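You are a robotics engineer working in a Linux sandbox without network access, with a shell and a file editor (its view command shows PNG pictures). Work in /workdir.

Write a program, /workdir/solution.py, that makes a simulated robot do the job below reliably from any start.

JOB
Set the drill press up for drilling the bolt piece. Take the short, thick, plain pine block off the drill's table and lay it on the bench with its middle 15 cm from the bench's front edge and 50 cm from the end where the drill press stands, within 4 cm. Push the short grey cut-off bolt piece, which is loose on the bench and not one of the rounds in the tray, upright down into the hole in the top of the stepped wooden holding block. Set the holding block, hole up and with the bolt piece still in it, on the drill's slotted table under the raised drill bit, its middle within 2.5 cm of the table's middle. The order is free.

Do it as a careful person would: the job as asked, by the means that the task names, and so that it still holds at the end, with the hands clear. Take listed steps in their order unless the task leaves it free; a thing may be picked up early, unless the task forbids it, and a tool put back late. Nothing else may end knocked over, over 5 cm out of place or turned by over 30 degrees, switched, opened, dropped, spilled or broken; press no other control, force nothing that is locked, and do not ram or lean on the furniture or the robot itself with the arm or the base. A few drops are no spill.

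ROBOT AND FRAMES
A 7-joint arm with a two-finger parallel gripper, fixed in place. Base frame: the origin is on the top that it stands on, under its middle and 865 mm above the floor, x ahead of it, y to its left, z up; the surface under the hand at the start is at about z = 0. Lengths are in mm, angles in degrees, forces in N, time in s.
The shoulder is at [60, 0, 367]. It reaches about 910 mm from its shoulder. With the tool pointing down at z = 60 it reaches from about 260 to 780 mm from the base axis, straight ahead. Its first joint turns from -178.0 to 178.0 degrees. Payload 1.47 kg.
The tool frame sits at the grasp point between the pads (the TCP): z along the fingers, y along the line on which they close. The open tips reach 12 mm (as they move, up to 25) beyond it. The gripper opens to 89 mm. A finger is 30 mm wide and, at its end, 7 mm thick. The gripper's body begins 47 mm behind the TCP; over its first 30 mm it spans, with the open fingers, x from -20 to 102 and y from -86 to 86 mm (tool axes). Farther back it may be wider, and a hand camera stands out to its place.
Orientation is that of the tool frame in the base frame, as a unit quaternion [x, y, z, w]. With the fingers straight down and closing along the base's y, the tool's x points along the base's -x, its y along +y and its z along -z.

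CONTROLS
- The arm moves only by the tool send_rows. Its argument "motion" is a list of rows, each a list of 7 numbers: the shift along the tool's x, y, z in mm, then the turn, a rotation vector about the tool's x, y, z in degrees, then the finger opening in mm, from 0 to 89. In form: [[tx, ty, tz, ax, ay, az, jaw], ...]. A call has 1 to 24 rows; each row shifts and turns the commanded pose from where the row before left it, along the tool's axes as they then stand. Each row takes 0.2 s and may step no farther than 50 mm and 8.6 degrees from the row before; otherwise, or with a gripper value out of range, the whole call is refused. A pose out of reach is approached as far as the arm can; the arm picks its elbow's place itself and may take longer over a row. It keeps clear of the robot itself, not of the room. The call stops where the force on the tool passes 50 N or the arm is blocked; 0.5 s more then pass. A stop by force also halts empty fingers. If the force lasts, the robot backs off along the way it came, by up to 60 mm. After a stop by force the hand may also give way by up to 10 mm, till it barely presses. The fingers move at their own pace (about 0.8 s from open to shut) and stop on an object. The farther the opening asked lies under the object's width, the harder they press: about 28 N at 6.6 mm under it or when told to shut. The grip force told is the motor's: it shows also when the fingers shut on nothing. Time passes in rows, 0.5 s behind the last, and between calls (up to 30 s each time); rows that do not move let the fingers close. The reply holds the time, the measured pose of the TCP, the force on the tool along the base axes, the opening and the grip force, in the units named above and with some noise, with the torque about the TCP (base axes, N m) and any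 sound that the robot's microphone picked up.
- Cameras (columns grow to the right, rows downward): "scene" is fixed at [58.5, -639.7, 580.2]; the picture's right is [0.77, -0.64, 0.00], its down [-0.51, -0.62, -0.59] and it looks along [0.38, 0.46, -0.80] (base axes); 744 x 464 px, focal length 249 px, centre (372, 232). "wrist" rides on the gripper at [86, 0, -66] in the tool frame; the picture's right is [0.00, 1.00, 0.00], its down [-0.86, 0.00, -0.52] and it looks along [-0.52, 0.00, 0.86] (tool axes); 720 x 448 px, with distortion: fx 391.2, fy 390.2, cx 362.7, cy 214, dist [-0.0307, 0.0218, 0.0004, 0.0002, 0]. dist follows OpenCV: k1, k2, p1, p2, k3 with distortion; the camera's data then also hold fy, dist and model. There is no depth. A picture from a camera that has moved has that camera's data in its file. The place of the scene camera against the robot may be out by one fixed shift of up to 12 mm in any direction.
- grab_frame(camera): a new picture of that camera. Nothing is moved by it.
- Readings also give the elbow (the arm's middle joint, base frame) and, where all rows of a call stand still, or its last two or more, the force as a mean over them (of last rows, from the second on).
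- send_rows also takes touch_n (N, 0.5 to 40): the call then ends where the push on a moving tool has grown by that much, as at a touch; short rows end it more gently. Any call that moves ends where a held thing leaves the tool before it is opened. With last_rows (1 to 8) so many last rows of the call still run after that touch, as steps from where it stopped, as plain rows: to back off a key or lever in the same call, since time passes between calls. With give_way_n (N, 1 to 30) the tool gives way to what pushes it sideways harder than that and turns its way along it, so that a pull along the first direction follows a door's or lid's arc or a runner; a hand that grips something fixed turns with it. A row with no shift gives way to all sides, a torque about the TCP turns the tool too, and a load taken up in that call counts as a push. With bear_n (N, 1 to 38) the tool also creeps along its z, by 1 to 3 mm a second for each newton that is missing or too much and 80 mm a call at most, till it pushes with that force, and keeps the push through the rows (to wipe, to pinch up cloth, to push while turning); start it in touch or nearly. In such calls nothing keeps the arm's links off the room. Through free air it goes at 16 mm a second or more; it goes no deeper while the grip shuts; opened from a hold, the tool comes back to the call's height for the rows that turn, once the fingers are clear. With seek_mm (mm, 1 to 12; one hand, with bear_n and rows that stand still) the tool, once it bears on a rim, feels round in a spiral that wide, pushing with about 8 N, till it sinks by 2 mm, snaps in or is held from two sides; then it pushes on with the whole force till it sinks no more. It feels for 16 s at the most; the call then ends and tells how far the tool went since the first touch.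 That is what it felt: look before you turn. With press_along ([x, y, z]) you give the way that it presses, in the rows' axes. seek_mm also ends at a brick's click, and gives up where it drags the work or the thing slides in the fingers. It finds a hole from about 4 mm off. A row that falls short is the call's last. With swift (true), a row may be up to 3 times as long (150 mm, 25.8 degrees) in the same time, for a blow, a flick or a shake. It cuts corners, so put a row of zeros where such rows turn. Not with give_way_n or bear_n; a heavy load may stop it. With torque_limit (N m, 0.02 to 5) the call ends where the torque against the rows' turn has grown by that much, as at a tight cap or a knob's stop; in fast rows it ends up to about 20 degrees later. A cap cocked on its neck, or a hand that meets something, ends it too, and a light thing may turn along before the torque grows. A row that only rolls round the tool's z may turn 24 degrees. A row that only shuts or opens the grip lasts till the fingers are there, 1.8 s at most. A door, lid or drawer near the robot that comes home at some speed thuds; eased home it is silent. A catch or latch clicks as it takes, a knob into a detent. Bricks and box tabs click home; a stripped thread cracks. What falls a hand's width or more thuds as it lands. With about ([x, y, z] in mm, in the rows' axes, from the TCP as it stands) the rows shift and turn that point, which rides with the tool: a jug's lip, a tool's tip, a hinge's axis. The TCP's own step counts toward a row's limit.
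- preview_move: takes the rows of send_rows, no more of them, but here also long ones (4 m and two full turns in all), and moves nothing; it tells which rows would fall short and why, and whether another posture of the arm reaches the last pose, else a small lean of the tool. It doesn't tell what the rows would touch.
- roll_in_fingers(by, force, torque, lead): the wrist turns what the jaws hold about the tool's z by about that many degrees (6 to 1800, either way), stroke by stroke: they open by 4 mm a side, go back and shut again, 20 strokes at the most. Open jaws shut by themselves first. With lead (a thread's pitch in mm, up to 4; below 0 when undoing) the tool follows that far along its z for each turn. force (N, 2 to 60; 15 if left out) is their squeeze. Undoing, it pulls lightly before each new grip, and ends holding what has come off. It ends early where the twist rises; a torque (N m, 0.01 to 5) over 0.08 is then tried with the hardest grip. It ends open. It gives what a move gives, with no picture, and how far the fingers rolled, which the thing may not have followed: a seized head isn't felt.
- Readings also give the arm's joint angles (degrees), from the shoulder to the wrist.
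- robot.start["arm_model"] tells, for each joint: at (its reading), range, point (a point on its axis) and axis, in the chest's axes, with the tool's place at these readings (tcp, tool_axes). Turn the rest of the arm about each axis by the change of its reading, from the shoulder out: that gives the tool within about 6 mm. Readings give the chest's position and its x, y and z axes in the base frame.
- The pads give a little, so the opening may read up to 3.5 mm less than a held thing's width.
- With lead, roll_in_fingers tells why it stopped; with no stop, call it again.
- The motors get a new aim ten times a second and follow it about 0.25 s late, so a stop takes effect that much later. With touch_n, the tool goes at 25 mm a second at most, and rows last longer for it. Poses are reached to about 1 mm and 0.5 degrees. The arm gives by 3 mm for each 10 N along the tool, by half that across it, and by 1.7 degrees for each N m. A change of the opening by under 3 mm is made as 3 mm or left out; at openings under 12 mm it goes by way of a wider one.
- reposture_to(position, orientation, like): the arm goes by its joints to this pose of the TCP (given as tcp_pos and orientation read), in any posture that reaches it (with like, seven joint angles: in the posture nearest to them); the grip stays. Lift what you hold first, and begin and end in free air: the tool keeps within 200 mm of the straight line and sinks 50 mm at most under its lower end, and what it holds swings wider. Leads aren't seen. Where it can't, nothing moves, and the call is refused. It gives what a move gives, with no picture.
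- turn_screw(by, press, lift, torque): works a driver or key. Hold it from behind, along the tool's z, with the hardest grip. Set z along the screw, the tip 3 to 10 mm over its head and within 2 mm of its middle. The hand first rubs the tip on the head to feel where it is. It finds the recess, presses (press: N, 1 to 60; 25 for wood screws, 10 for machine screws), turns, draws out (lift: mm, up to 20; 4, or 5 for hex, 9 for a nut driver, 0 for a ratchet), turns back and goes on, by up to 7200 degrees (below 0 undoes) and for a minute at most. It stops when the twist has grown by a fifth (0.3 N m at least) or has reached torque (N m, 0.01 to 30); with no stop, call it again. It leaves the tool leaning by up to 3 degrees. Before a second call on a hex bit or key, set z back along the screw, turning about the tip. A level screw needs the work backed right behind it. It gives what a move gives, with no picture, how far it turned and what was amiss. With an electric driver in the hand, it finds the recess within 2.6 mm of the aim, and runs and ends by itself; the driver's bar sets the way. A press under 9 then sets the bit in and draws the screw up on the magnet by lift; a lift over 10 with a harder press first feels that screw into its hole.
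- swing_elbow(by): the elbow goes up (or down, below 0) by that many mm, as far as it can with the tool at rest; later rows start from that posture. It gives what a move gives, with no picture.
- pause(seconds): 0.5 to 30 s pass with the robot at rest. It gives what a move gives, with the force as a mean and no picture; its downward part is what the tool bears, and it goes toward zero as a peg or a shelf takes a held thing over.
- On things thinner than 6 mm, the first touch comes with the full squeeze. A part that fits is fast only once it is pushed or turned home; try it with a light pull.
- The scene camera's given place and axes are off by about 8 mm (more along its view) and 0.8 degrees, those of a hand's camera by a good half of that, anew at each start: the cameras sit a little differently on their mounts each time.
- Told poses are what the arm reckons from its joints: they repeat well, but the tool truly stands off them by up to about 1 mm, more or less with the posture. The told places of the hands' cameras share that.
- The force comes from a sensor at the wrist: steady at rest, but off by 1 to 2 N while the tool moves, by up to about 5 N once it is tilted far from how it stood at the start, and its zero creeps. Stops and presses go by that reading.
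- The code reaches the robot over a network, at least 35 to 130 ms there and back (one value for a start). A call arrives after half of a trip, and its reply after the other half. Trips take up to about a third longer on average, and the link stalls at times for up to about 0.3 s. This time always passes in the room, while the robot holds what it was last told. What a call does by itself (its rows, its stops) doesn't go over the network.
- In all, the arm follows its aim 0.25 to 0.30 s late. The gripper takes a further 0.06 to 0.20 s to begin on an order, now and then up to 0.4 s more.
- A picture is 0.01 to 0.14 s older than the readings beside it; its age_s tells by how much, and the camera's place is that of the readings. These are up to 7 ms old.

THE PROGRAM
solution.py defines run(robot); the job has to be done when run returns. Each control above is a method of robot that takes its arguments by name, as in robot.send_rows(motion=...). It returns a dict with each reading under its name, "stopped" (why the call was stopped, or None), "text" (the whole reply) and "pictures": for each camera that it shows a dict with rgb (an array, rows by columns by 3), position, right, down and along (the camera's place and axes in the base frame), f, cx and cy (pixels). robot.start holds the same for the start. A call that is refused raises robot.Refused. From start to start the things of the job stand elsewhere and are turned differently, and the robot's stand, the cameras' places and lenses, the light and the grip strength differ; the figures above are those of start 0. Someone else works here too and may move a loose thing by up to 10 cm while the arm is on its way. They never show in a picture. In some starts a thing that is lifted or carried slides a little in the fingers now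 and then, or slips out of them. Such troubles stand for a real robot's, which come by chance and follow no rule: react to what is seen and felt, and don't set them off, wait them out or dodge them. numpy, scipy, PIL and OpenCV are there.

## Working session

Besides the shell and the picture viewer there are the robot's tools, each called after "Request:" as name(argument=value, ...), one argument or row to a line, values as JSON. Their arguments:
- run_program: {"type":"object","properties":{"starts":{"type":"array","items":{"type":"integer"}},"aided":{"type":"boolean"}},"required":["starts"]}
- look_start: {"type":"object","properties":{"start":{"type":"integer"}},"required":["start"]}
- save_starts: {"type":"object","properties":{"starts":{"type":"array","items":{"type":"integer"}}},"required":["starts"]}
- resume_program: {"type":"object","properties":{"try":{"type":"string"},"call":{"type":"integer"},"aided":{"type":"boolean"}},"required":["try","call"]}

Start 0 reads:
t: 0.0
tcp_pos: [174.5, -481.5, 422.1]
orientation: [0.0, 1.0, 0.002, 0.0]
force: [0.0, 0.0, 0.0]
wrist_torque: [0.0, 0.0, 0.0]
finger_gap: 88.7
grasp_force: 0.1
joint angles: [-75.9, 3.2, -0.8, 97.5, 0.1, 79.4, 103.3]
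elbow: [76.0, -67.2, 656.8]
chest position: [-0.2, 0.1, 366.9]
chest axes: [[1.0, 0.0004, 0.0], [-0.0004, 1.0, 0.0], [0.0, 0.0, 1.0]]
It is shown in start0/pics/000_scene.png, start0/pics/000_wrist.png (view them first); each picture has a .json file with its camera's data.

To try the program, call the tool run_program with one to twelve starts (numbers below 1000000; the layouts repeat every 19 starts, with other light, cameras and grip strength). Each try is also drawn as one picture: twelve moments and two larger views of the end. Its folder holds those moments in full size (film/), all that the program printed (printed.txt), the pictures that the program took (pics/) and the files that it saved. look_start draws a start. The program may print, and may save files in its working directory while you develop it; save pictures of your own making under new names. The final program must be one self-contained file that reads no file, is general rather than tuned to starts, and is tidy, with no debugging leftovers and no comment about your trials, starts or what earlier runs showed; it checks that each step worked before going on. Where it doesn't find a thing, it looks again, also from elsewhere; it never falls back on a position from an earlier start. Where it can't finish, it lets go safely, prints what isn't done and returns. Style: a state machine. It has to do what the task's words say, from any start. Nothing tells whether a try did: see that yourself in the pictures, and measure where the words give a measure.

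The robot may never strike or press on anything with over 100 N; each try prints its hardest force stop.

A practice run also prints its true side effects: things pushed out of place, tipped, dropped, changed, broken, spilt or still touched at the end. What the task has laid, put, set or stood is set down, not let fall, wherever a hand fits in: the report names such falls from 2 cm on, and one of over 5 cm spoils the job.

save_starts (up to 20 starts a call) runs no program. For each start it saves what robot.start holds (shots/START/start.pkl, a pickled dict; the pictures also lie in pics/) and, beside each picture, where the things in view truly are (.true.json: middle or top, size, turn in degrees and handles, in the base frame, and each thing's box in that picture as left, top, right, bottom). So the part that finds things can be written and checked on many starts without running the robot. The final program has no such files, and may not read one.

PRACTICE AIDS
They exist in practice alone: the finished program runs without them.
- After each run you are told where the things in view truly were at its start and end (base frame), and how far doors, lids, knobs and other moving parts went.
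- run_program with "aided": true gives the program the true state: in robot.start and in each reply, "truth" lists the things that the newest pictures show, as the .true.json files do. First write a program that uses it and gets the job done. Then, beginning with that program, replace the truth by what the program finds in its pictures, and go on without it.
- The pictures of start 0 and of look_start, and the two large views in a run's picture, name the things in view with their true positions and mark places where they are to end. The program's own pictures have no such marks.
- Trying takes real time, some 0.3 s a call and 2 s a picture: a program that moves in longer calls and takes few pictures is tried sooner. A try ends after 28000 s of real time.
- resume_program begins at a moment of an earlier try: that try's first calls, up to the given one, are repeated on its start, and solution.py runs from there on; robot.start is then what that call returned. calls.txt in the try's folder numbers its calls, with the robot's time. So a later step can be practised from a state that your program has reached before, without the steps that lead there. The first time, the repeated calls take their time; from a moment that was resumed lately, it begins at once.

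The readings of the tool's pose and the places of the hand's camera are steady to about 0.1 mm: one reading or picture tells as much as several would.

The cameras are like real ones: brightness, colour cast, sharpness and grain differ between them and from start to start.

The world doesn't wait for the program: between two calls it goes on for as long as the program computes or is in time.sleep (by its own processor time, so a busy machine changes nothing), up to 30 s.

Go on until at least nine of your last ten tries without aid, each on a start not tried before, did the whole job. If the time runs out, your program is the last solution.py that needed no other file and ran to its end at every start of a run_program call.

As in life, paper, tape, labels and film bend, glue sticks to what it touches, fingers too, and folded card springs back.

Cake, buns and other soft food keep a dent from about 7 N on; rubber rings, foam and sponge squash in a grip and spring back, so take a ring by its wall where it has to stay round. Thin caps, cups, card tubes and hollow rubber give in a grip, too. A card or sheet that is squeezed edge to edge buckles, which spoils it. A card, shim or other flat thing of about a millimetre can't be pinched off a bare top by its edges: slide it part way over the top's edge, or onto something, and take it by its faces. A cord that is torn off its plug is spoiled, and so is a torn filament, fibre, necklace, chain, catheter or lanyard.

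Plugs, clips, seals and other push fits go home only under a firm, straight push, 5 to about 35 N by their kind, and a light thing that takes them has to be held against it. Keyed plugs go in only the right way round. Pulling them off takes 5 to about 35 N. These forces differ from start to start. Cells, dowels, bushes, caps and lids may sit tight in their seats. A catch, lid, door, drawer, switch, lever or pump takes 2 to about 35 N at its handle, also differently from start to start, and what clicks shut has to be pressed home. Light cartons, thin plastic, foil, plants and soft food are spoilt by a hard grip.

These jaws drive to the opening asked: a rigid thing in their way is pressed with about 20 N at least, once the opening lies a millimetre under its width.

```bash
cd /workdir; ls -laR . | head -50; cat start0/pics/*.json; nproc; python3 -c "import cv2, scipy, numpy; print(cv2.__version__, scipy.__version__, numpy.__version__)"
```

```text
.:
total 16
drwxr-xr-x  4 agent agent 4096 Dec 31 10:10 .
drwxr-xr-x 22 root  root  4096 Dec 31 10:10 ..
drwxr-xr-x  2 agent agent 4096 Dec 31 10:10 pics
drwxr-xr-x  3 agent agent 4096 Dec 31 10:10 start0

./pics:
total 8
drwxr-xr-x 2 agent agent 4096 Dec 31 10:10 .
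drwxr-xr-x 4 agent agent 4096 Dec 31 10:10 ..

./start0:
total 12
drwxr-xr-x 3 agent agent 4096 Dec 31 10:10 .
drwxr-xr-x 4 agent agent 4096 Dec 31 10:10 ..
drwxr-xr-x 2 agent agent 4096 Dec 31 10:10 pics

./start0/pics:
total 820
drwxr-xr-x 2 agent agent   4096 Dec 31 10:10 .
drwxr-xr-x 3 agent agent   4096 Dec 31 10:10 ..
-rw-r--r-- 1 agent agent    194 Jan  1  1970 000_scene.json
-rw-r--r-- 1 agent agent 419378 Jan  1  1970 000_scene.png
-rw-r--r-- 1 agent agent    267 Jan  1  1970 000_wrist.json
-rw-r--r-- 1 agent agent 397530 Jan  1  1970 000_wrist.png
{"position": [58.5, -639.7, 580.2], "right": [0.7715, -0.6362, 0.0], "down": [-0.5118, -0.6206, -0.594], "along": [0.3779, 0.4583, -0.8045], "f": 248.8, "cx": 372.0, "cy": 232.0, "age_s": 0.034}{"position": [88.1, -481.0, 488.8], "right": [0.0, 1.0, 0.0027], "down": [0.8569, -0.0014, 0.5155], "along": [0.5155, 0.0023, -0.8569], "f": 391.2, "cx": 362.7, "cy": 214.0, "fy": 390.2, "dist": [-0.0307, 0.0218, 0.0004, 0.0002, 0], "model": "radial", "age_s": 0.032}2
4.12.0 1.16.1 2.3.5
```

View /workdir/start0/pics/000_scene.png

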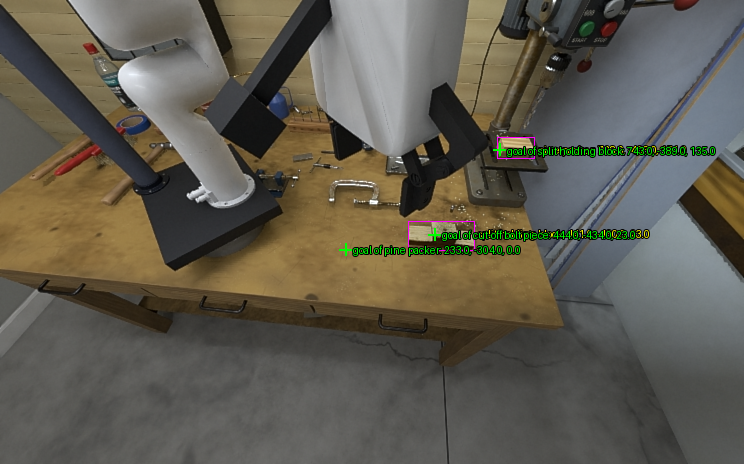

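View /workdir/start0/pics/000_wrist.png

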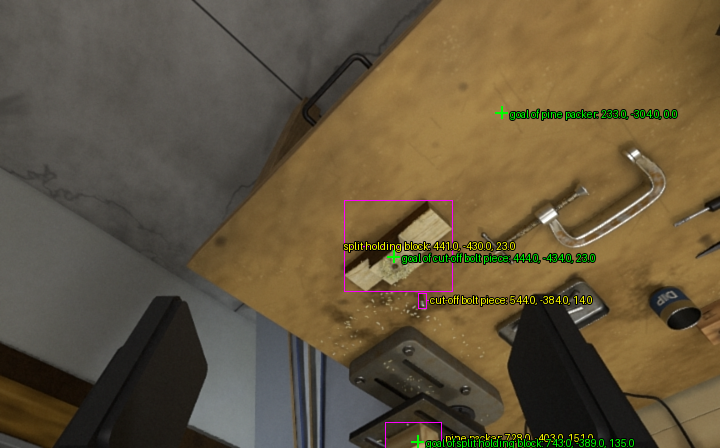

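Request:
save_starts(
  starts=[0,1,2,3,4,5,6,7,8,9,10,11,12,13,14,15,16,17,18,19],
)

```text
shots/0: start.pkl, pics/000_scene.true.json, pics/000_wrist.true.json
shots/1: start.pkl, pics/000_scene.true.json, pics/000_wrist.true.json
shots/2: start.pkl, pics/000_scene.true.json, pics/000_wrist.true.json
shots/3: start.pkl, pics/000_scene.true.json, pics/000_wrist.true.json
shots/4: start.pkl, pics/000_scene.true.json, pics/000_wrist.true.json
shots/5: start.pkl, pics/000_scene.true.json, pics/000_wrist.true.json
shots/6: start.pkl, pics/000_scene.true.json, pics/000_wrist.true.json
shots/7: start.pkl, pics/000_scene.true.json, pics/000_wrist.true.json
shots/8: start.pkl, pics/000_scene.true.json, pics/000_wrist.true.json
shots/9: start.pkl, pics/000_scene.true.json, pics/000_wrist.true.json
shots/10: start.pkl, pics/000_scene.true.json, pics/000_wrist.true.json
shots/11: start.pkl, pics/000_scene.true.json, pics/000_wrist.true.json
shots/12: start.pkl, pics/000_scene.true.json, pics/000_wrist.true.json
shots/13: start.pkl, pics/000_scene.true.json, pics/000_wrist.true.json
shots/14: start.pkl, pics/000_scene.true.json, pics/000_wrist.true.json
shots/15: start.pkl, pics/000_scene.true.json, pics/000_wrist.true.json
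shots/16: start.pkl, pics/000_scene.true.json, pics/000_wrist.true.json
shots/17: start.pkl, pics/000_scene.true.json, pics/000_wrist.true.json
shots/18: start.pkl, pics/000_scene.true.json, pics/000_wrist.true.json
shots/19: start.pkl, pics/000_scene.true.json, pics/000_wrist.true.json
```

```bash
cd /workdir; ls -R shots | head -30; cat shots/0/pics/*.true.json
```

```text
shots:
0
1
10
11
12
13
14
15
16
17
18
19
2
3
4
5
6
7
8
9

shots/0:
pics
start.pkl

shots/0/pics:
000_scene.json
000_scene.png
000_scene.true.json
{"time_s": 0.0, "things": [{"name": "pine packer", "centre": [728.0, -403.0, 151.0], "size": [75.0, 45.0, 32.0], "yaw": -45.0, "tilt": 0, "foot_top_z": [135.0, 167.0], "box": [497, 137, 534, 158]}, {"name": "cut-off bolt piece", "centre": [544.0, -384.0, 14.0], "size": [10.0, 10.0, 27.0], "yaw": -86.0, "tilt": 0, "foot_top_z": [0.0, 27.0]}, {"name": "holding block bore", "top": [444.0, -434.0, 23.0], "size": [10.0, 10.0], "yaw": -45.0}, {"name": "split holding block", "centre": [441.0, -430.0, 23.0], "size": [172.0, 52.0, 47.0], "yaw": -45.0, "tilt": 0, "foot_top_z": [0.0, 47.0], "box": [408, 221, 474, 250]}, {"name": "top of the drill table", "top": [743.0, -389.0, 135.0], "size": [156.0, 160.0], "yaw": -45.0}]}{"time_s": 0.0, "things": [{"name": "pine packer", "centre": [728.0, -403.0, 151.0], "size": [75.0, 45.0, 32.0], "yaw": -45.0, "tilt": 0, "foot_top_z": [135.0, 167.0], "box": [385, 422, 441, 451]}, {"name": "cut-off bolt piece", "centre": [544.0, -384.0, 14.0], "size": [10.0, 10.0, 27.0], "yaw": -86.0, "tilt": 0, "foot_top_z": [0.0, 27.0], "box": [418, 293, 426, 308]}, {"name": "holding block bore", "top": [444.0, -434.0, 23.0], "size": [10.0, 10.0], "yaw": -45.0}, {"name": "split holding block", "centre": [441.0, -430.0, 23.0], "size": [172.0, 52.0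, 47.0], "yaw": -45.0, "tilt": 0, "foot_top_z": [0.0, 47.0], "box": [344, 200, 452, 291]}, {"name": "top of the drill table", "top": [743.0, -389.0, 135.0], "size": [156.0, 160.0], "yaw": -45.0}]}
```

```bash
cd /workdir; cat > dump.py <<'E'
import pickle, json, sys, numpy as np
for s in range(20):
    d=pickle.load(open(f'shots/{s}/start.pkl','rb'))
    print('==',s, d['tcp_pos'], d['orientation'], d['pictures']['scene']['position'], d['pictures']['scene']['along'], d['pictures']['scene']['f'], d['pictures']['scene']['rgb'].shape, d['pictures']['wrist']['f'],d['pictures']['wrist']['rgb'].shape)
    T={}
    for c in ('scene','wrist'):
        for t in json.load(open(f'shots/{s}/pics/000_{c}.true.json'))['things']:
            T.setdefault(t['name'],dict(t)).setdefault('seen',[])
            if 'box' in t: T[t['name']]['seen'].append(c)
    for n,t in T.items():
        print('  ',n,t.get('centre',t.get('top')),t['size'],t['yaw'],t.get('tilt'),t['seen'])
d=pickle.load(open(f'shots/0/start.pkl','rb'))
for k,v in d.items():
    if k!='pictures': print(k,v)
print({c:{k:v for k,v in p.items() if k!='rgb'} for c,p in d['pictures'].items()})
E
python3 dump.py
```

```text
== 0 [174.5, -481.5, 422.1] [0.0, 1.0, 0.002, 0.0] [  58.5 -639.7  580.2] [ 0.3779  0.4583 -0.8045] 248.8 (464, 744, 3) 391.2 (448, 720, 3)
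   pine packer [728.0, -403.0, 151.0] [75.0, 45.0, 32.0] -45.0 0 ['scene', 'wrist']
   cut-off bolt piece [544.0, -384.0, 14.0] [10.0, 10.0, 27.0] -86.0 0 ['wrist']
   holding block bore [444.0, -434.0, 23.0] [10.0, 10.0] -45.0 None []
   split holding block [441.0, -430.0, 23.0] [172.0, 52.0, 47.0] -45.0 0 ['scene', 'wrist']
   top of the drill table [743.0, -389.0, 135.0] [156.0, 160.0] -45.0 None []
== 1 [450.7, -26.7, 449.9] [0.0, 1.0, -0.001, 0.001] [ 222.3 -637.8  739.5] [ 0.1002  0.5425 -0.8341] 249.4 (464, 744, 3) 391.2 (448, 720, 3)
   pine packer [764.0, -367.0, 151.0] [75.0, 45.0, 32.0] -45.0 0 ['scene', 'wrist']
   workbench [184.0, 240.0, 0.0] [1440.0, 840.0] -45.0 None []
   holding block bore [407.0, -510.0, 23.0] [10.0, 10.0] -45.0 None []
   split holding block [403.0, -505.0, 23.0] [172.0, 52.0, 47.0] -45.0 0 ['scene', 'wrist']
   top of the drill table [778.0, -353.0, 135.0] [156.0, 160.0] -45.0 None []Traceback (most recent call last):
  File "/workdir/dump.py", line 11, in <module>
    print('  ',n,t.get('centre',t.get('top')),t['size'],t['yaw'],t.get('tilt'),t['seen'])
                                              ~^^^^^^^^
KeyError: 'size'
```

```bash
cd /workdir; sed -i "s/print('  ',n,t.get('centre',t.get('top')),t\['size'\],t\['yaw'\],t.get('tilt'),t\['seen'\])/print('  ',n,t.get('centre',t.get('top')),t['size'],t['yaw'],t.get('tilt'),t['seen']) if 'size' in t else print('  ',t)/" dump.py; python3 dump.py
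```

```text
== 0 [174.5, -481.5, 422.1] [0.0, 1.0, 0.002, 0.0] [  58.5 -639.7  580.2] [ 0.3779  0.4583 -0.8045] 248.8 (464, 744, 3) 391.2 (448, 720, 3)
   pine packer [728.0, -403.0, 151.0] [75.0, 45.0, 32.0] -45.0 0 ['scene', 'wrist']
   cut-off bolt piece [544.0, -384.0, 14.0] [10.0, 10.0, 27.0] -86.0 0 ['wrist']
   holding block bore [444.0, -434.0, 23.0] [10.0, 10.0] -45.0 None []
   split holding block [441.0, -430.0, 23.0] [172.0, 52.0, 47.0] -45.0 0 ['scene', 'wrist']
   top of the drill table [743.0, -389.0, 135.0] [156.0, 160.0] -45.0 None []
== 1 [450.7, -26.7, 449.9] [0.0, 1.0, -0.001, 0.001] [ 222.3 -637.8  739.5] [ 0.1002  0.5425 -0.8341] 249.4 (464, 744, 3) 391.2 (448, 720, 3)
   pine packer [764.0, -367.0, 151.0] [75.0, 45.0, 32.0] -45.0 0 ['scene', 'wrist']
   workbench [184.0, 240.0, 0.0] [1440.0, 840.0] -45.0 None []
   holding block bore [407.0, -510.0, 23.0] [10.0, 10.0] -45.0 None []
   split holding block [403.0, -505.0, 23.0] [172.0, 52.0, 47.0] -45.0 0 ['scene', 'wrist']
   top of the drill table [778.0, -353.0, 135.0] [156.0, 160.0] -45.0 None []
   {'name': 'quill lock lever', 'centre': [716.0, -348.0, 407.0], 'handles': [[701.0, -362.0, 407.0]], 'moves': 'turns', 'axis': [-0.76, 0.65, 0.0], 'pivot': [741.0, -337.0, 407.0], 'now': 90.0, 'shut_open': [0.0, 90.0], 'box': [583, 155, 606, 182], 'seen': ['scene']}
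   rusty screw clamp [394.0, -108.0, 12.0] [160.0, 99.0, 25.0] -45.0 0 ['scene', 'wrist']
   12 mm drill bit [633.0, 159.0, 84.0] [12.0, 12.0, 151.0] 75.0 180 ['scene', 'wrist']
== 2 [432.2, -166.1, 426.8] [0.0, 1.0, 0.0, 0.0] [ 45.8 634.6 742.4] [-0.1839 -0.6872 -0.7028] 317.3 (464, 744, 3) 391.2 (448, 720, 3)
   pine packer [799.0, -403.0, 151.0] [75.0, 45.0, 32.0] -45.0 0 ['scene', 'wrist']
   workbench [219.0, 205.0, 0.0] [1440.0, 840.0] -45.0 None []
   cut-off bolt piece [373.0, -279.0, 14.0] [10.0, 10.0, 27.0] -169.0 0 ['wrist']
   holding block bore [454.0, -597.0, 23.0] [10.0, 10.0] -45.0 None []
   split holding block [451.0, -592.0, 23.0] [172.0, 52.0, 47.0] -45.0 0 ['scene', 'wrist']
   top of the drill table [813.0, -389.0, 135.0] [156.0, 160.0] -45.0 None []
   {'name': 'quill lock lever', 'centre': [751.0, -384.0, 407.0], 'handles': [[736.0, -398.0, 407.0]], 'moves': 'turns', 'axis': [-0.76, 0.65, 0.0], 'pivot': [776.0, -372.0, 407.0], 'now': 90.0, 'shut_open': [0.0, 90.0], 'box': [0, 98, 19, 108], 'seen': ['scene']}
   {'name': 'clamp pad', 'centre': [411.0, -178.0, 12.0], 'moves': 'slides', 'axis': [-0.71, 0.71, 0.0], 'now': 0.0, 'shut_open': [-34.0, 58.0], 'box': [190, 241, 197, 248], 'seen': ['scene', 'wrist']}
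   rusty screw clamp [429.0, -143.0, 12.0] [160.0, 99.0, 25.0] -45.0 0 ['scene', 'wrist']
   {'name': 'clamp screw', 'centre': [478.0, -244.0, 13.0], 'handles': [[510.0, -276.0, 13.0]], 'moves': 'turns', 'axis': [-0.71, 0.71, 0.0], 'pivot': [516.0, -282.0, 13.0], 'now': -0.0, 'shut_open': [-6120.0, 10440.0], 'box': [154, 221, 193, 244], 'seen': ['scene', 'wrist']}
== 3 [445.1, -242.6, 365.8] [-0.001, 1.0, -0.001, 0.001] [ 399.4 -637.2  739.8] [-0.0243  0.5671 -0.8233] 341.4 (464, 744, 3) 391.2 (448, 720, 3)
   pine packer [764.0, -367.0, 151.0] [75.0, 45.0, 32.0] -45.0 0 ['scene', 'wrist']
   workbench [184.0, 240.0, 0.0] [1440.0, 840.0] -45.0 None []
   cut-off bolt piece [368.0, -230.0, 14.0] [10.0, 10.0, 27.0] 35.0 0 ['scene', 'wrist']
   holding block bore [463.0, -326.0, 23.0] [10.0, 10.0] -45.0 None []
   split holding block [460.0, -321.0, 23.0] [172.0, 52.0, 47.0] -45.0 0 ['scene', 'wrist']
   top of the drill table [778.0, -353.0, 135.0] [156.0, 160.0] -45.0 None []
   {'name': 'quill lock lever', 'centre': [716.0, -348.0, 407.0], 'handles': [[701.0, -362.0, 407.0]], 'moves': 'turns', 'axis': [-0.76, 0.65, 0.0], 'pivot': [741.0, -337.0, 407.0], 'now': 90.0, 'shut_open': [0.0, 90.0], 'box': [617, 179, 664, 220], 'seen': ['scene']}
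   {'name': 'start button', 'centre': [733.0, -394.0, 424.0], 'handles': [[730.0, -398.0, 424.0]], 'moves': 'slides', 'axis': [0.65, 0.76, 0.0], 'now': -0.0, 'shut_open': [0.0, 4.0], 'box': [665, 212, 691, 230], 'seen': ['scene']}
   {'name': 'speed dial', 'centre': [742.0, -413.0, 454.0], 'handles': [[740.0, -415.0, 454.0]], 'moves': 'turns', 'axis': [0.65, 0.76, 0.0], 'pivot': [749.0, -404.0, 454.0], 'now': -0.0, 'shut_open': [0.0, 220.0], 'box': [700, 207, 736, 231], 'seen': ['scene']}
   {'name': 'clamp screw', 'centre': [443.0, -209.0, 13.0], 'handles': [[475.0, -241.0, 13.0]], 'moves': 'turns', 'axis': [-0.71, 0.71, 0.0], 'pivot': [480.0, -246.0, 13.0], 'now': -0.0, 'shut_open': [-6120.0, 10440.0], 'box': [369, 234, 421, 281], 'seen': ['scene', 'wrist']}
   {'name': 'chuck collar', 'centre': [787.0, -360.0, 350.0], 'handles': [[787.0, -360.0, 352.0]], 'moves': 'turns', 'axis': [0.0, 0.0, -1.0], 'pivot': [787.0, -360.0, 371.0], 'now': -0.0, 'shut_open': [0.0, 360.0], 'box': [646, 227, 683, 251], 'seen': ['scene']}
   {'name': 'chuck sleeve', 'centre': [787.0, -360.0, 326.0], 'handles': [[787.0, -360.0, 330.0]], 'moves': 'turns', 'axis': [0.0, 0.0, 1.0], 'pivot': [787.0, -360.0, 371.0], 'now': 0.0, 'shut_open': [-290.0, 700.0], 'box': [633, 227, 678, 261], 'seen': ['scene']}
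   {'name': 'stop button', 'centre': [762.0, -419.0, 424.0], 'handles': [[759.0, -422.0, 424.0]], 'moves': 'slides', 'axis': [0.65, 0.76, 0.0], 'now': -0.0, 'shut_open': [0.0, 4.0], 'box': [703, 231, 731, 250], 'seen': ['scene']}
   {'name': 'clamp pad', 'centre': [376.0, -142.0, 12.0], 'moves': 'slides', 'axis': [-0.71, 0.71, 0.0], 'now': 0.0, 'shut_open': [-34.0, 58.0], 'box': [364, 230, 372, 238], 'seen': ['scene', 'wrist']}
   9.5 mm drill bit [787.0, -360.0, 260.0] [10.0, 10.0, 130.0] -45.0 0 ['scene', 'wrist']
   rusty screw clamp [394.0, -108.0, 12.0] [160.0, 99.0, 25.0] -45.0 0 ['scene', 'wrist']
== 4 [263.2, -310.2, 449.2] [0.0, 1.0, 0.0, 0.0] [ 222.5 -635.2  741.5] [ 0.1145  0.6554 -0.7465] 316.3 (464, 744, 3) 391.2 (448, 720, 3)
   pine packer [728.0, -332.0, 151.0] [75.0, 45.0, 32.0] -45.0 0 ['scene', 'wrist']
   workbench [148.0, 276.0, 0.0] [1440.0, 840.0] -45.0 None []
   cut-off bolt piece [701.0, -142.0, 14.0] [10.0, 10.0, 27.0] -39.0 0 ['wrist']
   holding block bore [444.0, -417.0, 23.0] [10.0, 10.0] -45.0 None []
   split holding block [441.0, -413.0, 23.0] [172.0, 52.0, 47.0] -45.0 0 ['scene', 'wrist']
   top of the drill table [742.0, -318.0, 135.0] [156.0, 160.0] -45.0 None []
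   {'name': 'quill lock lever', 'centre': [681.0, -313.0, 407.0], 'handles': [[666.0, -327.0, 407.0]], 'moves': 'turns', 'axis': [-0.76, 0.65, 0.0], 'pivot': [705.0, -302.0, 407.0], 'now': 90.0, 'shut_open': [0.0, 90.0], 'box': [603, 165, 629, 194], 'seen': ['scene']}
   {'name': 'start button', 'centre': [697.0, -359.0, 424.0], 'handles': [[694.0, -363.0, 424.0]], 'moves': 'slides', 'axis': [0.65, 0.76, 0.0], 'now': -0.0, 'shut_open': [0.0, 4.0], 'box': [639, 182, 657, 195], 'seen': ['scene']}
   {'name': 'speed dial', 'centre': [706.0, -378.0, 454.0], 'handles': [[704.0, -380.0, 454.0]], 'moves': 'turns', 'axis': [0.65, 0.76, 0.0], 'pivot': [714.0, -369.0, 454.0], 'now': -0.0, 'shut_open': [0.0, 220.0], 'box': [665, 172, 689, 189], 'seen': ['scene']}
== 5 [399.6, -273.2, 367.4] [0.0, 1.0, 0.0, 0.0] [ 221.9 -638.7  738.9] [ 0.0871  0.5027 -0.8601] 320.5 (464, 744, 3) 391.2 (448, 720, 3)
   pine packer [764.0, -367.0, 151.0] [75.0, 45.0, 32.0] -45.0 0 ['scene', 'wrist']
   workbench [184.0, 240.0, 0.0] [1440.0, 840.0] -45.0 None []
   cut-off bolt piece [530.0, -147.0, 14.0] [10.0, 10.0, 27.0] 165.0 0 ['wrist']
   holding block bore [435.0, -385.0, 23.0] [10.0, 10.0] -45.0 None []
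   split holding block [432.0, -381.0, 23.0] [172.0, 52.0, 47.0] -45.0 0 ['scene', 'wrist']
   top of the drill table [778.0, -353.0, 135.0] [156.0, 160.0] -45.0 None []
   {'name': 'quill lock lever', 'centre': [716.0, -348.0, 407.0], 'handles': [[701.0, -362.0, 407.0]], 'moves': 'turns', 'axis': [-0.76, 0.65, 0.0], 'pivot': [741.0, -337.0, 407.0], 'now': 90.0, 'shut_open': [0.0, 90.0], 'box': [661, 113, 693, 148], 'seen': ['scene']}
   {'name': 'start button', 'centre': [733.0, -394.0, 424.0], 'handles': [[730.0, -398.0, 424.0]], 'moves': 'slides', 'axis': [0.65, 0.76, 0.0], 'now': -0.0, 'shut_open': [0.0, 4.0], 'box': [704, 134, 727, 149], 'seen': ['scene']}
   {'name': 'clamp screw', 'centre': [443.0, -209.0, 13.0], 'handles': [[475.0, -241.0, 13.0]], 'moves': 'turns', 'axis': [-0.71, 0.71, 0.0], 'pivot': [480.0, -246.0, 13.0], 'now': -0.0, 'shut_open': [-6120.0, 10440.0], 'box': [399, 204, 450, 240], 'seen': ['scene', 'wrist']}
   {'name': 'clamp pad', 'centre': [376.0, -142.0, 12.0], 'moves': 'slides', 'axis': [-0.71, 0.71, 0.0], 'now': 0.0, 'shut_open': [-34.0, 58.0], 'box': [394, 200, 401, 207], 'seen': ['scene', 'wrist']}
   {'name': 'speed dial', 'centre': [742.0, -413.0, 454.0], 'handles': [[740.0, -415.0, 454.0]], 'moves': 'turns', 'axis': [0.65, 0.76, 0.0], 'pivot': [749.0, -404.0, 454.0], 'now': -0.0, 'shut_open': [0.0, 220.0], 'box': [739, 130, 744, 142], 'seen': ['scene']}
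   {'name': 'stop button', 'centre': [762.0, -419.0, 424.0], 'handles': [[759.0, -422.0, 424.0]], 'moves': 'slides', 'axis': [0.65, 0.76, 0.0], 'now': -0.0, 'shut_open': [0.0, 4.0], 'box': [736, 146, 744, 160], 'seen': ['scene']}
   rusty screw clamp [394.0, -108.0, 12.0] [160.0, 99.0, 25.0] -45.0 0 ['scene', 'wrist']
   {'name': 'chuck collar', 'centre': [787.0, -360.0, 350.0], 'handles': [[787.0, -360.0, 352.0]], 'moves': 'turns', 'axis': [0.0, 0.0, -1.0], 'pivot': [787.0, -360.0, 371.0], 'now': -0.0, 'shut_open': [0.0, 360.0], 'box': [670, 145, 708, 170], 'seen': ['scene']}
   {'name': 'chuck sleeve', 'centre': [787.0, -360.0, 326.0], 'handles': [[787.0, -360.0, 330.0]], 'moves': 'turns', 'axis': [0.0, 0.0, 1.0], 'pivot': [787.0, -360.0, 371.0], 'now': 0.0, 'shut_open': [-290.0, 700.0], 'box': [657, 152, 698, 182], 'seen': ['scene']}
   9.5 mm drill bit [787.0, -360.0, 260.0] [10.0, 10.0, 130.0] -45.0 0 ['scene']
== 6 [436.0, 95.1, 394.1] [-0.001, 1.0, 0.0, 0.0] [  58.9 -637.4  581.8] [ 0.3952  0.5573 -0.7302] 248.8 (464, 744, 3) 391.2 (448, 720, 3)
   pine packer [799.0, -403.0, 151.0] [75.0, 45.0, 32.0] -45.0 0 ['scene', 'wrist']
   cut-off bolt piece [719.0, -264.0, 14.0] [10.0, 10.0, 27.0] 16.0 0 ['wrist']
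   holding block bore [446.0, -438.0, 23.0] [10.0, 10.0] -45.0 None []
   split holding block [443.0, -433.0, 23.0] [172.0, 52.0, 47.0] -45.0 0 ['scene']
   top of the drill table [813.0, -389.0, 135.0] [156.0, 160.0] -45.0 None []
   8 mm drill bit [597.0, 195.0, 67.0] [8.0, 8.0, 117.0] -85.0 180 ['scene', 'wrist']
   7 mm drill bit [573.0, 219.0, 63.0] [7.0, 7.0, 109.0] -125.0 180 ['scene', 'wrist']
   10 mm drill bit [645.0, 147.0, 75.0] [10.0, 10.0, 133.0] -5.0 180 ['scene', 'wrist']
   6 mm drill bit [549.0, 243.0, 55.0] [6.0, 6.0, 93.0] -165.0 180 ['wrist']
   {'name': 'vice screw', 'centre': [283.0, 28.0, 43.0], 'handles': [[311.0, 0.0, 43.0]], 'moves': 'turns', 'axis': [-0.71, 0.71, 0.0], 'pivot': [317.0, -6.0, 43.0], 'now': -0.0, 'shut_open': [-4200.0, 3540.0], 'box': [283, 189, 322, 205], 'seen': ['scene']}
   12 mm drill bit [669.0, 123.0, 84.0] [12.0, 12.0, 151.0] 75.0 180 ['scene', 'wrist']
   thread tap [438.0, 22.0, 9.0] [90.0, 16.0, 112.0] 35.0 93 ['scene', 'wrist']
   aluminium flat bar [396.0, 127.0, 5.0] [70.0, 28.0, 10.0] -25.0 0 ['scene', 'wrist']
   5 mm drill bit [525.0, 267.0, 51.0] [5.0, 5.0, 86.0] 155.0 180 ['wrist']
   centre punch [502.0, 78.0, 4.0] [10.0, 9.0, 100.0] 45.0 90 ['scene', 'wrist']
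   {'name': 'work lamp button', 'centre': [785.0, 248.0, 285.0], 'handles': [[781.0, 244.0, 285.0]], 'moves': 'slides', 'axis': [0.71, 0.71, 0.0], 'now': -0.0, 'shut_open': [0.0, 3.0], 'box': [385, 70, 390, 79], 'seen': ['scene']}
== 7 [182.5, -325.7, 352.3] [-0.001, 1.0, 0.0, 0.0] [ 391.2 -636.3  742.7] [-0.3884  0.6106 -0.6901] 248.8 (464, 744, 3) 391.2 (448, 720, 3)
   pine packer [728.0, -332.0, 151.0] [75.0, 45.0, 32.0] -45.0 0 ['scene']
   workbench [148.0, 276.0, 0.0] [1440.0, 840.0] -45.0 None []
   cut-off bolt piece [433.0, -308.0, 14.0] [10.0, 10.0, 27.0] -149.0 0 ['wrist']
   holding block bore [494.0, -414.0, 23.0] [10.0, 10.0] -45.0 None []
   split holding block [490.0, -410.0, 23.0] [172.0, 52.0, 47.0] -45.0 0 ['scene', 'wrist']
   top of the drill table [743.0, -318.0, 135.0] [156.0, 160.0] -45.0 None []
   {'name': 'clamp pad', 'centre': [340.0, -107.0, 12.0], 'moves': 'slides', 'axis': [-0.71, 0.71, 0.0], 'now': 0.0, 'shut_open': [-34.0, 58.0], 'seen': ['wrist']}
   {'name': 'clamp screw', 'centre': [407.0, -174.0, 13.0], 'handles': [[439.0, -206.0, 13.0]], 'moves': 'turns', 'axis': [-0.71, 0.71, 0.0], 'pivot': [445.0, -211.0, 13.0], 'now': -0.0, 'shut_open': [-6120.0, 10440.0], 'box': [443, 292, 476, 335], 'seen': ['scene', 'wrist']}
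== 8 [379.6, -285.8, 410.4] [0.0, 1.0, 0.0, 0.0] [236.3 486.9 749.9] [ 0.722  -0.5854 -0.3688] 284.8 (464, 744, 3) 391.2 (448, 720, 3)
   pine packer [693.0, -297.0, 151.0] [75.0, 45.0, 32.0] -45.0 0 ['scene', 'wrist']
   cut-off bolt piece [503.0, -201.0, 14.0] [10.0, 10.0, 27.0] -148.0 0 ['wrist']
   holding block bore [342.0, -399.0, 23.0] [10.0, 10.0] -45.0 None []
   split holding block [339.0, -394.0, 23.0] [172.0, 52.0, 47.0] -45.0 0 ['scene', 'wrist']
   top of the drill table [707.0, -283.0, 135.0] [156.0, 160.0] -45.0 None []
   {'name': 'quill lock lever', 'centre': [645.0, -278.0, 407.0], 'handles': [[630.0, -291.0, 407.0]], 'moves': 'turns', 'axis': [-0.76, 0.65, 0.0], 'pivot': [670.0, -266.0, 407.0], 'now': 90.0, 'shut_open': [0.0, 90.0], 'box': [474, 234, 500, 243], 'seen': ['scene']}
   {'name': 'chuck collar', 'centre': [716.0, -289.0, 350.0], 'handles': [[716.0, -289.0, 352.0]], 'moves': 'turns', 'axis': [0.0, 0.0, -1.0], 'pivot': [716.0, -289.0, 371.0], 'now': -0.0, 'shut_open': [0.0, 360.0], 'box': [459, 242, 473, 252], 'seen': ['scene']}
   {'name': 'chuck sleeve', 'centre': [716.0, -289.0, 326.0], 'handles': [[716.0, -289.0, 330.0]], 'moves': 'turns', 'axis': [0.0, 0.0, 1.0], 'pivot': [716.0, -289.0, 371.0], 'now': 0.0, 'shut_open': [-290.0, 700.0], 'box': [458, 249, 473, 262], 'seen': ['scene']}
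   9.5 mm drill bit [716.0, -289.0, 260.0] [10.0, 10.0, 130.0] -45.0 0 ['scene', 'wrist']
   {'name': 'clamp screw', 'centre': [372.0, -138.0, 13.0], 'handles': [[404.0, -170.0, 13.0]], 'moves': 'turns', 'axis': [-0.71, 0.71, 0.0], 'pivot': [410.0, -176.0, 13.0], 'now': -0.0, 'shut_open': [-6120.0, 10440.0], 'box': [507, 407, 546, 464], 'seen': ['scene', 'wrist']}
   {'name': 'feed handle', 'centre': [803.0, -319.0, 433.0], 'handles': [[869.0, -266.0, 513.0]], 'moves': 'turns', 'axis': [0.76, -0.65, 0.0], 'pivot': [777.0, -298.0, 433.0], 'now': -121.3, 'shut_open': [-122.0, 48.0], 'box': [437, 239, 445, 246], 'seen': ['scene']}
   {'name': 'drill table', 'centre': [723.0, -262.0, 126.0], 'handles': [[647.0, -343.0, 129.0]], 'moves': 'turns', 'axis': [0.0, 0.0, -1.0], 'pivot': [800.0, -190.0, 135.0], 'now': 0.0, 'shut_open': [0.0, 60.0], 'box': [407, 289, 490, 324], 'seen': ['scene', 'wrist']}
== 9 [249.5, -404.4, 361.0] [0.0, 1.0, 0.0, 0.0] [ 397.5 -637.1  740. ] [-0.1116  0.5743 -0.811 ] 331.7 (464, 744, 3) 391.2 (448, 720, 3)
   pine packer [764.0, -367.0, 151.0] [75.0, 45.0, 32.0] -45.0 0 ['scene', 'wrist']
   workbench [184.0, 240.0, 0.0] [1440.0, 840.0] -45.0 None []
   cut-off bolt piece [395.0, -343.0, 14.0] [10.0, 10.0, 27.0] 85.0 0 ['scene', 'wrist']
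   holding block bore [323.0, -496.0, 23.0] [10.0, 10.0] -45.0 None []
   split holding block [319.0, -492.0, 23.0] [172.0, 52.0, 47.0] -45.0 0 ['scene', 'wrist']
   top of the drill table [778.0, -353.0, 135.0] [156.0, 160.0] -45.0 None []
   {'name': 'clamp screw', 'centre': [443.0, -209.0, 13.0], 'handles': [[475.0, -241.0, 13.0]], 'moves': 'turns', 'axis': [-0.71, 0.71, 0.0], 'pivot': [480.0, -246.0, 13.0], 'now': -0.0, 'shut_open': [-6120.0, 10440.0], 'box': [397, 244, 445, 293], 'seen': ['scene', 'wrist']}
== 10 [374.8, 66.2, 445.0] [-0.001, 1.0, 0.0, 0.0] [  57.6 -637.1  581.5] [ 0.3394  0.5763 -0.7435] 248.8 (464, 744, 3) 391.2 (448, 720, 3)
   pine packer [764.0, -368.0, 151.0] [75.0, 45.0, 32.0] -45.0 0 ['scene', 'wrist']
   cut-off bolt piece [563.0, -240.0, 14.0] [10.0, 10.0, 27.0] -92.0 0 ['wrist']
   holding block bore [447.0, -406.0, 23.0] [10.0, 10.0] -45.0 None []
   split holding block [443.0, -402.0, 23.0] [172.0, 52.0, 47.0] -45.0 0 ['scene', 'wrist']
   top of the drill table [778.0, -354.0, 135.0] [156.0, 160.0] -45.0 None []
   {'name': 'vice screw', 'centre': [248.0, 63.0, 43.0], 'handles': [[276.0, 35.0, 43.0]], 'moves': 'turns', 'axis': [-0.71, 0.71, 0.0], 'pivot': [281.0, 30.0, 43.0], 'now': -0.0, 'shut_open': [-4200.0, 3540.0], 'box': [300, 182, 337, 197], 'seen': ['scene', 'wrist']}
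   thread tap [403.0, 57.0, 9.0] [90.0, 16.0, 112.0] 35.0 93 ['scene', 'wrist']
== 11 [114.2, -410.0, 349.0] [0.0, 1.0, 0.0, 0.0] [ 393.6 -638.1  580.2] [-0.2829  0.5283 -0.8006] 322.0 (464, 744, 3) 391.2 (448, 720, 3)
   pine packer [658.0, -332.0, 151.0] [75.0, 45.0, 32.0] -45.0 0 ['scene']
   cut-off bolt piece [591.0, -206.0, 14.0] [10.0, 10.0, 27.0] -154.0 0 ['scene', 'wrist']
   holding block bore [255.0, -475.0, 23.0] [10.0, 10.0] -45.0 None []
   split holding block [251.0, -471.0, 23.0] [172.0, 52.0, 47.0] -45.0 0 ['scene', 'wrist']
   top of the drill table [672.0, -318.0, 135.0] [156.0, 160.0] -45.0 None []
== 12 [200.5, -464.2, 352.5] [0.001, 1.0, 0.0, 0.0] [  52.8 -633.8  582.9] [ 0.1248  0.7229 -0.6796] 301.8 (464, 744, 3) 391.2 (448, 720, 3)
   pine packer [693.0, -367.0, 151.0] [75.0, 45.0, 32.0] -45.0 0 ['scene', 'wrist']
   cut-off bolt piece [254.0, -305.0, 14.0] [10.0, 10.0, 27.0] -120.0 0 ['scene', 'wrist']
   holding block bore [317.0, -414.0, 23.0] [10.0, 10.0] -45.0 None []
   split holding block [313.0, -410.0, 23.0] [172.0, 52.0, 47.0] -45.0 0 ['scene', 'wrist']
   top of the drill table [707.0, -353.0, 135.0] [156.0, 160.0] -45.0 None []
== 13 [465.8, -41.9, 372.4] [0.0, 1.0, 0.0, 0.0] [ 223.3 -638.3  739.4] [ 0.1476  0.5231 -0.8394] 305.1 (464, 744, 3) 391.2 (448, 720, 3)
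   pine packer [764.0, -367.0, 151.0] [75.0, 45.0, 32.0] -45.0 0 ['scene', 'wrist']
   workbench [184.0, 240.0, 0.0] [1440.0, 840.0] -45.0 None []
   cut-off bolt piece [518.0, -423.0, 14.0] [10.0, 10.0, 27.0] -128.0 0 ['wrist']
   holding block bore [393.0, -392.0, 23.0] [10.0, 10.0] -45.0 None []
   split holding block [390.0, -387.0, 23.0] [172.0, 52.0, 47.0] -45.0 0 ['scene', 'wrist']
   top of the drill table [778.0, -353.0, 135.0] [156.0, 160.0] -45.0 None []
   rusty screw clamp [394.0, -108.0, 12.0] [160.0, 99.0, 25.0] -45.0 0 ['scene', 'wrist']
   {'name': 'clamp pad', 'centre': [376.0, -142.0, 12.0], 'moves': 'slides', 'axis': [-0.71, 0.71, 0.0], 'now': 0.0, 'shut_open': [-34.0, 58.0], 'seen': ['wrist']}
   steel round [578.0, -97.0, 9.0] [10.0, 10.0, 27.0] 70.0 90 ['wrist', 'wrist']
   dip pot [587.0, 64.0, 25.0] [52.0, 52.0, 50.0] -45.0 0 ['scene', 'wrist']
   thread tap [403.0, 57.0, 9.0] [90.0, 16.0, 112.0] 35.0 93 ['scene', 'wrist']
   12 mm drill bit [633.0, 159.0, 84.0] [12.0, 12.0, 151.0] 75.0 180 ['scene', 'wrist']
   {'name': 'quill lock lever', 'centre': [716.0, -348.0, 407.0], 'handles': [[701.0, -362.0, 407.0]], 'moves': 'turns', 'axis': [-0.76, 0.65, 0.0], 'pivot': [741.0, -337.0, 407.0], 'now': 90.0, 'shut_open': [0.0, 90.0], 'box': [605, 118, 630, 150], 'seen': ['scene']}
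   {'name': 'clamp screw', 'centre': [443.0, -209.0, 13.0], 'handles': [[475.0, -241.0, 13.0]], 'moves': 'turns', 'axis': [-0.71, 0.71, 0.0], 'pivot': [480.0, -246.0, 13.0], 'now': -0.0, 'shut_open': [-6120.0, 10440.0], 'box': [379, 217, 427, 249], 'seen': ['scene', 'wrist']}
   10 mm drill bit [609.0, 183.0, 75.0] [10.0, 10.0, 133.0] -5.0 180 ['scene', 'wrist']
== 14 [203.2, -375.8, 353.1] [0.0, 1.0, 0.0, 0.0] [ 398.8 -637.6  739.5] [-0.0531  0.5505 -0.8332] 352.8 (464, 744, 3) 391.2 (448, 720, 3)
   pine packer [799.0, -403.0, 151.0] [75.0, 45.0, 32.0] -45.0 0 ['scene']
   workbench [219.0, 205.0, 0.0] [1440.0, 840.0] -45.0 None []
   cut-off bolt piece [642.0, -317.0, 14.0] [10.0, 10.0, 27.0] 169.0 0 ['scene', 'wrist']
   holding block bore [417.0, -459.0, 23.0] [10.0, 10.0] -45.0 None []
   split holding block [413.0, -454.0, 23.0] [172.0, 52.0, 47.0] -45.0 0 ['scene', 'wrist']
   top of the drill table [813.0, -389.0, 135.0] [156.0, 160.0] -45.0 None []
   {'name': 'clamp pad', 'centre': [411.0, -178.0, 12.0], 'moves': 'slides', 'axis': [-0.71, 0.71, 0.0], 'now': 0.0, 'shut_open': [-34.0, 58.0], 'box': [387, 236, 395, 244], 'seen': ['scene', 'wrist']}
== 15 [383.1, 372.0, 366.9] [0.0, 1.0, 0.0, 0.0] [  50.8 -632.7  744. ] [ 0.0372  0.7707 -0.6361] 343.7 (464, 744, 3) 391.2 (448, 720, 3)
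   pine packer [900.0, 230.0, 151.0] [75.0, 45.0, 32.0] 0.0 0 ['scene']
   cut-off bolt piece [633.0, 11.0, 14.0] [10.0, 10.0, 27.0] -37.0 0 ['scene', 'wrist']
   holding block bore [790.0, -65.0, 23.0] [10.0, 10.0] 0.0 None []
   split holding block [785.0, -64.0, 23.0] [172.0, 52.0, 47.0] 0.0 0 ['scene', 'wrist']
   top of the drill table [900.0, 250.0, 135.0] [156.0, 160.0] 0.0 None []
   12 mm drill bit [436.0, 510.0, 84.0] [12.0, 12.0, 151.0] 120.0 180 ['scene', 'wrist']
   {'name': 'work lamp button', 'centre': [430.0, 680.0, 285.0], 'handles': [[430.0, 675.0, 285.0]], 'moves': 'slides', 'axis': [0.0, 1.0, 0.0], 'now': -0.0, 'shut_open': [0.0, 3.0], 'box': [453, 97, 459, 105], 'seen': ['scene']}
   10 mm drill bit [402.0, 510.0, 75.0] [10.0, 10.0, 133.0] 40.0 180 ['scene', 'wrist']
   8 mm drill bit [334.0, 510.0, 67.0] [8.0, 8.0, 117.0] -40.0 180 ['scene', 'wrist']
   7 mm drill bit [300.0, 510.0, 63.0] [7.0, 7.0, 109.0] -80.0 180 ['scene', 'wrist']
   dip pot [470.0, 410.0, 25.0] [52.0, 52.0, 50.0] 0.0 0 ['scene', 'wrist']
   centre punch [350.0, 360.0, 4.0] [10.0, 9.0, 100.0] 90.0 90 ['scene', 'wrist']
   thread tap [345.0, 275.0, 9.0] [90.0, 16.0, 112.0] 80.0 93 ['scene', 'wrist']
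   drill bit stand [300.0, 510.0, 17.0] [320.0, 56.0, 34.0] 0.0 0 ['scene', 'wrist']
   aluminium flat bar [240.0, 320.0, 5.0] [70.0, 28.0, 10.0] 20.0 0 ['scene']
   {'name': 'vice screw', 'centre': [231.0, 170.0, 43.0], 'handles': [[270.0, 170.0, 43.0]], 'moves': 'turns', 'axis': [-1.0, 0.0, 0.0], 'pivot': [278.0, 170.0, 43.0], 'now': -0.0, 'shut_open': [-4200.0, 3540.0], 'box': [391, 230, 434, 248], 'seen': ['scene']}
== 16 [389.1, -42.5, 439.1] [0.0, 1.0, 0.0, 0.0] [ 219.6 -483.8  742.6] [-0.0215  0.7181 -0.6956] 289.2 (464, 744, 3) 391.2 (448, 720, 3)
   pine packer [900.0, 230.0, 151.0] [75.0, 45.0, 32.0] 0.0 0 ['scene', 'wrist']
   cut-off bolt piece [615.0, -15.0, 14.0] [10.0, 10.0, 27.0] -129.0 0 ['wrist']
   holding block bore [715.0, -90.0, 23.0] [10.0, 10.0] 0.0 None []
   split holding block [710.0, -89.0, 23.0] [172.0, 52.0, 47.0] 0.0 0 ['scene', 'wrist']
   top of the drill table [900.0, 250.0, 135.0] [156.0, 160.0] 0.0 None []
== 17 [366.0, -30.8, 447.3] [-0.001, 1.0, 0.0, -0.001] [  55.7 -486.2  741.4] [ 0.2536  0.6104 -0.7504] 280.5 (464, 744, 3) 391.2 (448, 720, 3)
   pine packer [693.0, -367.0, 151.0] [75.0, 45.0, 32.0] -45.0 0 ['scene', 'wrist']
   cut-off bolt piece [468.0, -340.0, 14.0] [10.0, 10.0, 27.0] -18.0 0 ['wrist']
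   holding block bore [434.0, -434.0, 23.0] [10.0, 10.0] -45.0 None []
   split holding block [431.0, -430.0, 23.0] [172.0, 52.0, 47.0] -45.0 0 ['scene', 'wrist']
   top of the drill table [707.0, -353.0, 135.0] [156.0, 160.0] -45.0 None []
   {'name': 'quill lock lever', 'centre': [646.0, -348.0, 407.0], 'handles': [[630.0, -362.0, 407.0]], 'moves': 'turns', 'axis': [-0.76, 0.65, 0.0], 'pivot': [670.0, -337.0, 407.0], 'now': 90.0, 'shut_open': [0.0, 90.0], 'box': [640, 190, 667, 221], 'seen': ['scene']}
   rusty screw clamp [323.0, -108.0, 12.0] [160.0, 99.0, 25.0] -45.0 0 ['scene', 'wrist']
== 18 [281.3, -294.5, 345.1] [0.0, 1.0, 0.002, -0.001] [  63.2 -491.5  582.2] [ 0.5909  0.3762 -0.7137] 345.7 (464, 744, 3) 391.2 (448, 720, 3)
   pine packer [658.0, -332.0, 151.0] [75.0, 45.0, 32.0] -45.0 0 ['scene', 'wrist']
   cut-off bolt piece [404.0, -341.0, 14.0] [10.0, 10.0, 27.0] 165.0 0 ['scene', 'wrist']
   holding block bore [287.0, -405.0, 23.0] [10.0, 10.0] -45.0 None []
   split holding block [283.0, -401.0, 23.0] [172.0, 52.0, 47.0] -45.0 0 ['scene', 'wrist']
   {'name': 'quill lock lever', 'centre': [610.0, -313.0, 407.0], 'handles': [[595.0, -327.0, 407.0]], 'moves': 'turns', 'axis': [-0.76, 0.65, 0.0], 'pivot': [635.0, -301.0, 407.0], 'now': 90.0, 'shut_open': [0.0, 90.0], 'box': [454, 37, 485, 62], 'seen': ['scene']}
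   {'name': 'clamp screw', 'centre': [337.0, -174.0, 13.0], 'handles': [[369.0, -206.0, 13.0]], 'moves': 'turns', 'axis': [-0.71, 0.71, 0.0], 'pivot': [374.0, -211.0, 13.0], 'now': -0.0, 'shut_open': [-6120.0, 10440.0], 'box': [269, 269, 341, 302], 'seen': ['scene', 'wrist']}
   {'name': 'start button', 'centre': [626.0, -359.0, 424.0], 'handles': [[624.0, -363.0, 424.0]], 'moves': 'slides', 'axis': [0.65, 0.76, 0.0], 'now': -0.0, 'shut_open': [0.0, 4.0], 'box': [499, 30, 515, 47], 'seen': ['scene']}
   {'name': 'speed dial', 'centre': [636.0, -377.0, 454.0], 'handles': [[634.0, -380.0, 454.0]], 'moves': 'turns', 'axis': [0.65, 0.76, 0.0], 'pivot': [643.0, -369.0, 454.0], 'now': -0.0, 'shut_open': [0.0, 220.0], 'box': [520, 4, 539, 26], 'seen': ['scene']}
   {'name': 'clamp pad', 'centre': [270.0, -107.0, 12.0], 'moves': 'slides', 'axis': [-0.71, 0.71, 0.0], 'now': 0.0, 'shut_open': [-34.0, 58.0], 'box': [262, 293, 269, 304], 'seen': ['scene', 'wrist']}
   {'name': 'stop button', 'centre': [655.0, -384.0, 424.0], 'handles': [[653.0, -387.0, 424.0]], 'moves': 'slides', 'axis': [0.65, 0.76, 0.0], 'now': -0.0, 'shut_open': [0.0, 4.0], 'box': [522, 27, 538, 44], 'seen': ['scene']}
   {'name': 'chuck collar', 'centre': [681.0, -324.0, 350.0], 'handles': [[681.0, -324.0, 352.0]], 'moves': 'turns', 'axis': [0.0, 0.0, -1.0], 'pivot': [681.0, -324.0, 371.0], 'now': -0.0, 'shut_open': [0.0, 360.0], 'box': [472, 63, 499, 83], 'seen': ['scene']}
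   {'name': 'chuck sleeve', 'centre': [681.0, -324.0, 326.0], 'handles': [[681.0, -324.0, 330.0]], 'moves': 'turns', 'axis': [0.0, 0.0, 1.0], 'pivot': [681.0, -324.0, 371.0], 'now': 0.0, 'shut_open': [-290.0, 700.0], 'box': [468, 77, 497, 103], 'seen': ['scene']}
   rusty screw clamp [288.0, -73.0, 12.0] [160.0, 99.0, 25.0] -45.0 0 ['scene', 'wrist']
   {'name': 'quill', 'centre': [681.0, -324.0, 427.0], 'moves': 'slides', 'axis': [0.0, 0.0, -1.0], 'now': -36.0, 'shut_open': [-36.0, 14.0], 'box': [480, 59, 503, 64], 'seen': ['scene']}
   9.5 mm drill bit [681.0, -324.0, 260.0] [10.0, 10.0, 130.0] -45.0 0 ['scene']
== 19 [111.5, -479.8, 424.3] [0.0, 1.0, 0.0, 0.0] [ 397.  -494.   736.8] [-0.1332  0.2658 -0.9548] 248.8 (464, 744, 3) 391.2 (448, 720, 3)
   pine packer [728.0, -403.0, 151.0] [75.0, 45.0, 32.0] -45.0 0 ['scene', 'wrist']
   workbench [148.0, 205.0, 0.0] [1440.0, 840.0] -45.0 None []
   cut-off bolt piece [544.0, -384.0, 14.0] [10.0, 10.0, 27.0] -86.0 0 ['wrist']
   holding block bore [444.0, -434.0, 23.0] [10.0, 10.0] -45.0 None []
   split holding block [441.0, -430.0, 23.0] [172.0, 52.0, 47.0] -45.0 0 ['scene', 'wrist']
   top of the drill table [743.0, -389.0, 135.0] [156.0, 160.0] -45.0 None []
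stopped None
text t: 0.0
tcp_pos: [174.5, -481.5, 422.1]
orientation: [0.0, 1.0, 0.002, 0.0]
force: [0.0, 0.0, 0.0]
wrist_torque: [0.0, 0.0, 0.0]
finger_gap: 88.7
grasp_force: 0.1
joint angles: [-75.9, 3.2, -0.8, 97.5, 0.1, 79.4, 103.3]
elbow: [76.0, -67.2, 656.8]
chest position: [-0.2, 0.1, 366.9]
chest axes: [[1.0, 0.0004, 0.0], [-0.0004, 1.0, 0.0], [0.0, 0.0, 1.0]]
t 0.0
tcp_pos [174.5, -481.5, 422.1]
orientation [0.0, 1.0, 0.002, 0.0]
force [0.0, 0.0, 0.0]
wrist_torque [0.0, 0.0, 0.0]
finger_gap 88.7
grasp_force 0.1
joint angles [-75.9, 3.2, -0.8, 97.5, 0.1, 79.4, 103.3]
elbow [76.0, -67.2, 656.8]
chest position [-0.2, 0.1, 366.9]
chest axes [[1.0, 0.0004, 0.0], [-0.0004, 1.0, 0.0], [0.0, 0.0, 1.0]]
arm_model {'at': [-75.94, 3.17, -0.78, 97.54, 0.13, 79.45, 103.25], 'range': [[-175.0, 175.0], [-116.0, 118.0], [-175.0, 175.0], [-3.0, 181.0], [-175.0, 175.0], [-95.0, 178.0], [-175.0, 175.0]], 'point': [[60.0, 0.0, 0.0], [60.0, 0.0, 0.0], [63.9, -15.7, 292.6], [76.0, -66.7, 289.7], [156.6, -408.3, 302.2], [156.6, -408.3, 302.2], [174.1, -482.0, 205.0]], 'axis': [[0.0, 0.0, 1.0], [0.9701, 0.2429, 0.0], [0.0134, -0.0537, 0.9985], [0.9733, 0.2297, -0.0008], [0.2255, -0.9564, -0.1858], [0.9734, 0.2293, 0.0015], [0.0008, 0.003, -1.0]], 'slides': [False, False, False, False, False, False, False], 'tcp': [174.2, -481.5, 55.2], 'tool_axes': [[-1.0, 0.0, -0.0008], [0.0, 1.0, 0.003], [0.0008, 0.003, -1.0]]}
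{'scene': {'position': array([  58.5, -639.7,  580.2]), 'right': array([ 0.7715, -0.6362,  0.    ]), 'down': array([-0.5118, -0.6206, -0.594 ]), 'along': array([ 0.3779,  0.4583, -0.8045]), 'f': 248.8, 'cx': 372.0, 'cy': 232.0, 'age_s': 0.034}, 'wrist': {'position': array([  88.1, -481. ,  488.8]), 'right': array([0.    , 1.    , 0.0027]), 'down': array([ 0.8569, -0.0014,  0.5155]), 'along': array([ 0.5155,  0.0023, -0.8569]), 'f': 391.2, 'cx': 362.7, 'cy': 214.0, 'fy': 390.2, 'dist': array([-0.0307,  0.0218,  0.0004,  0.0002,  0.    ]), 'model': 'radial', 'age_s': 0.032}}
```

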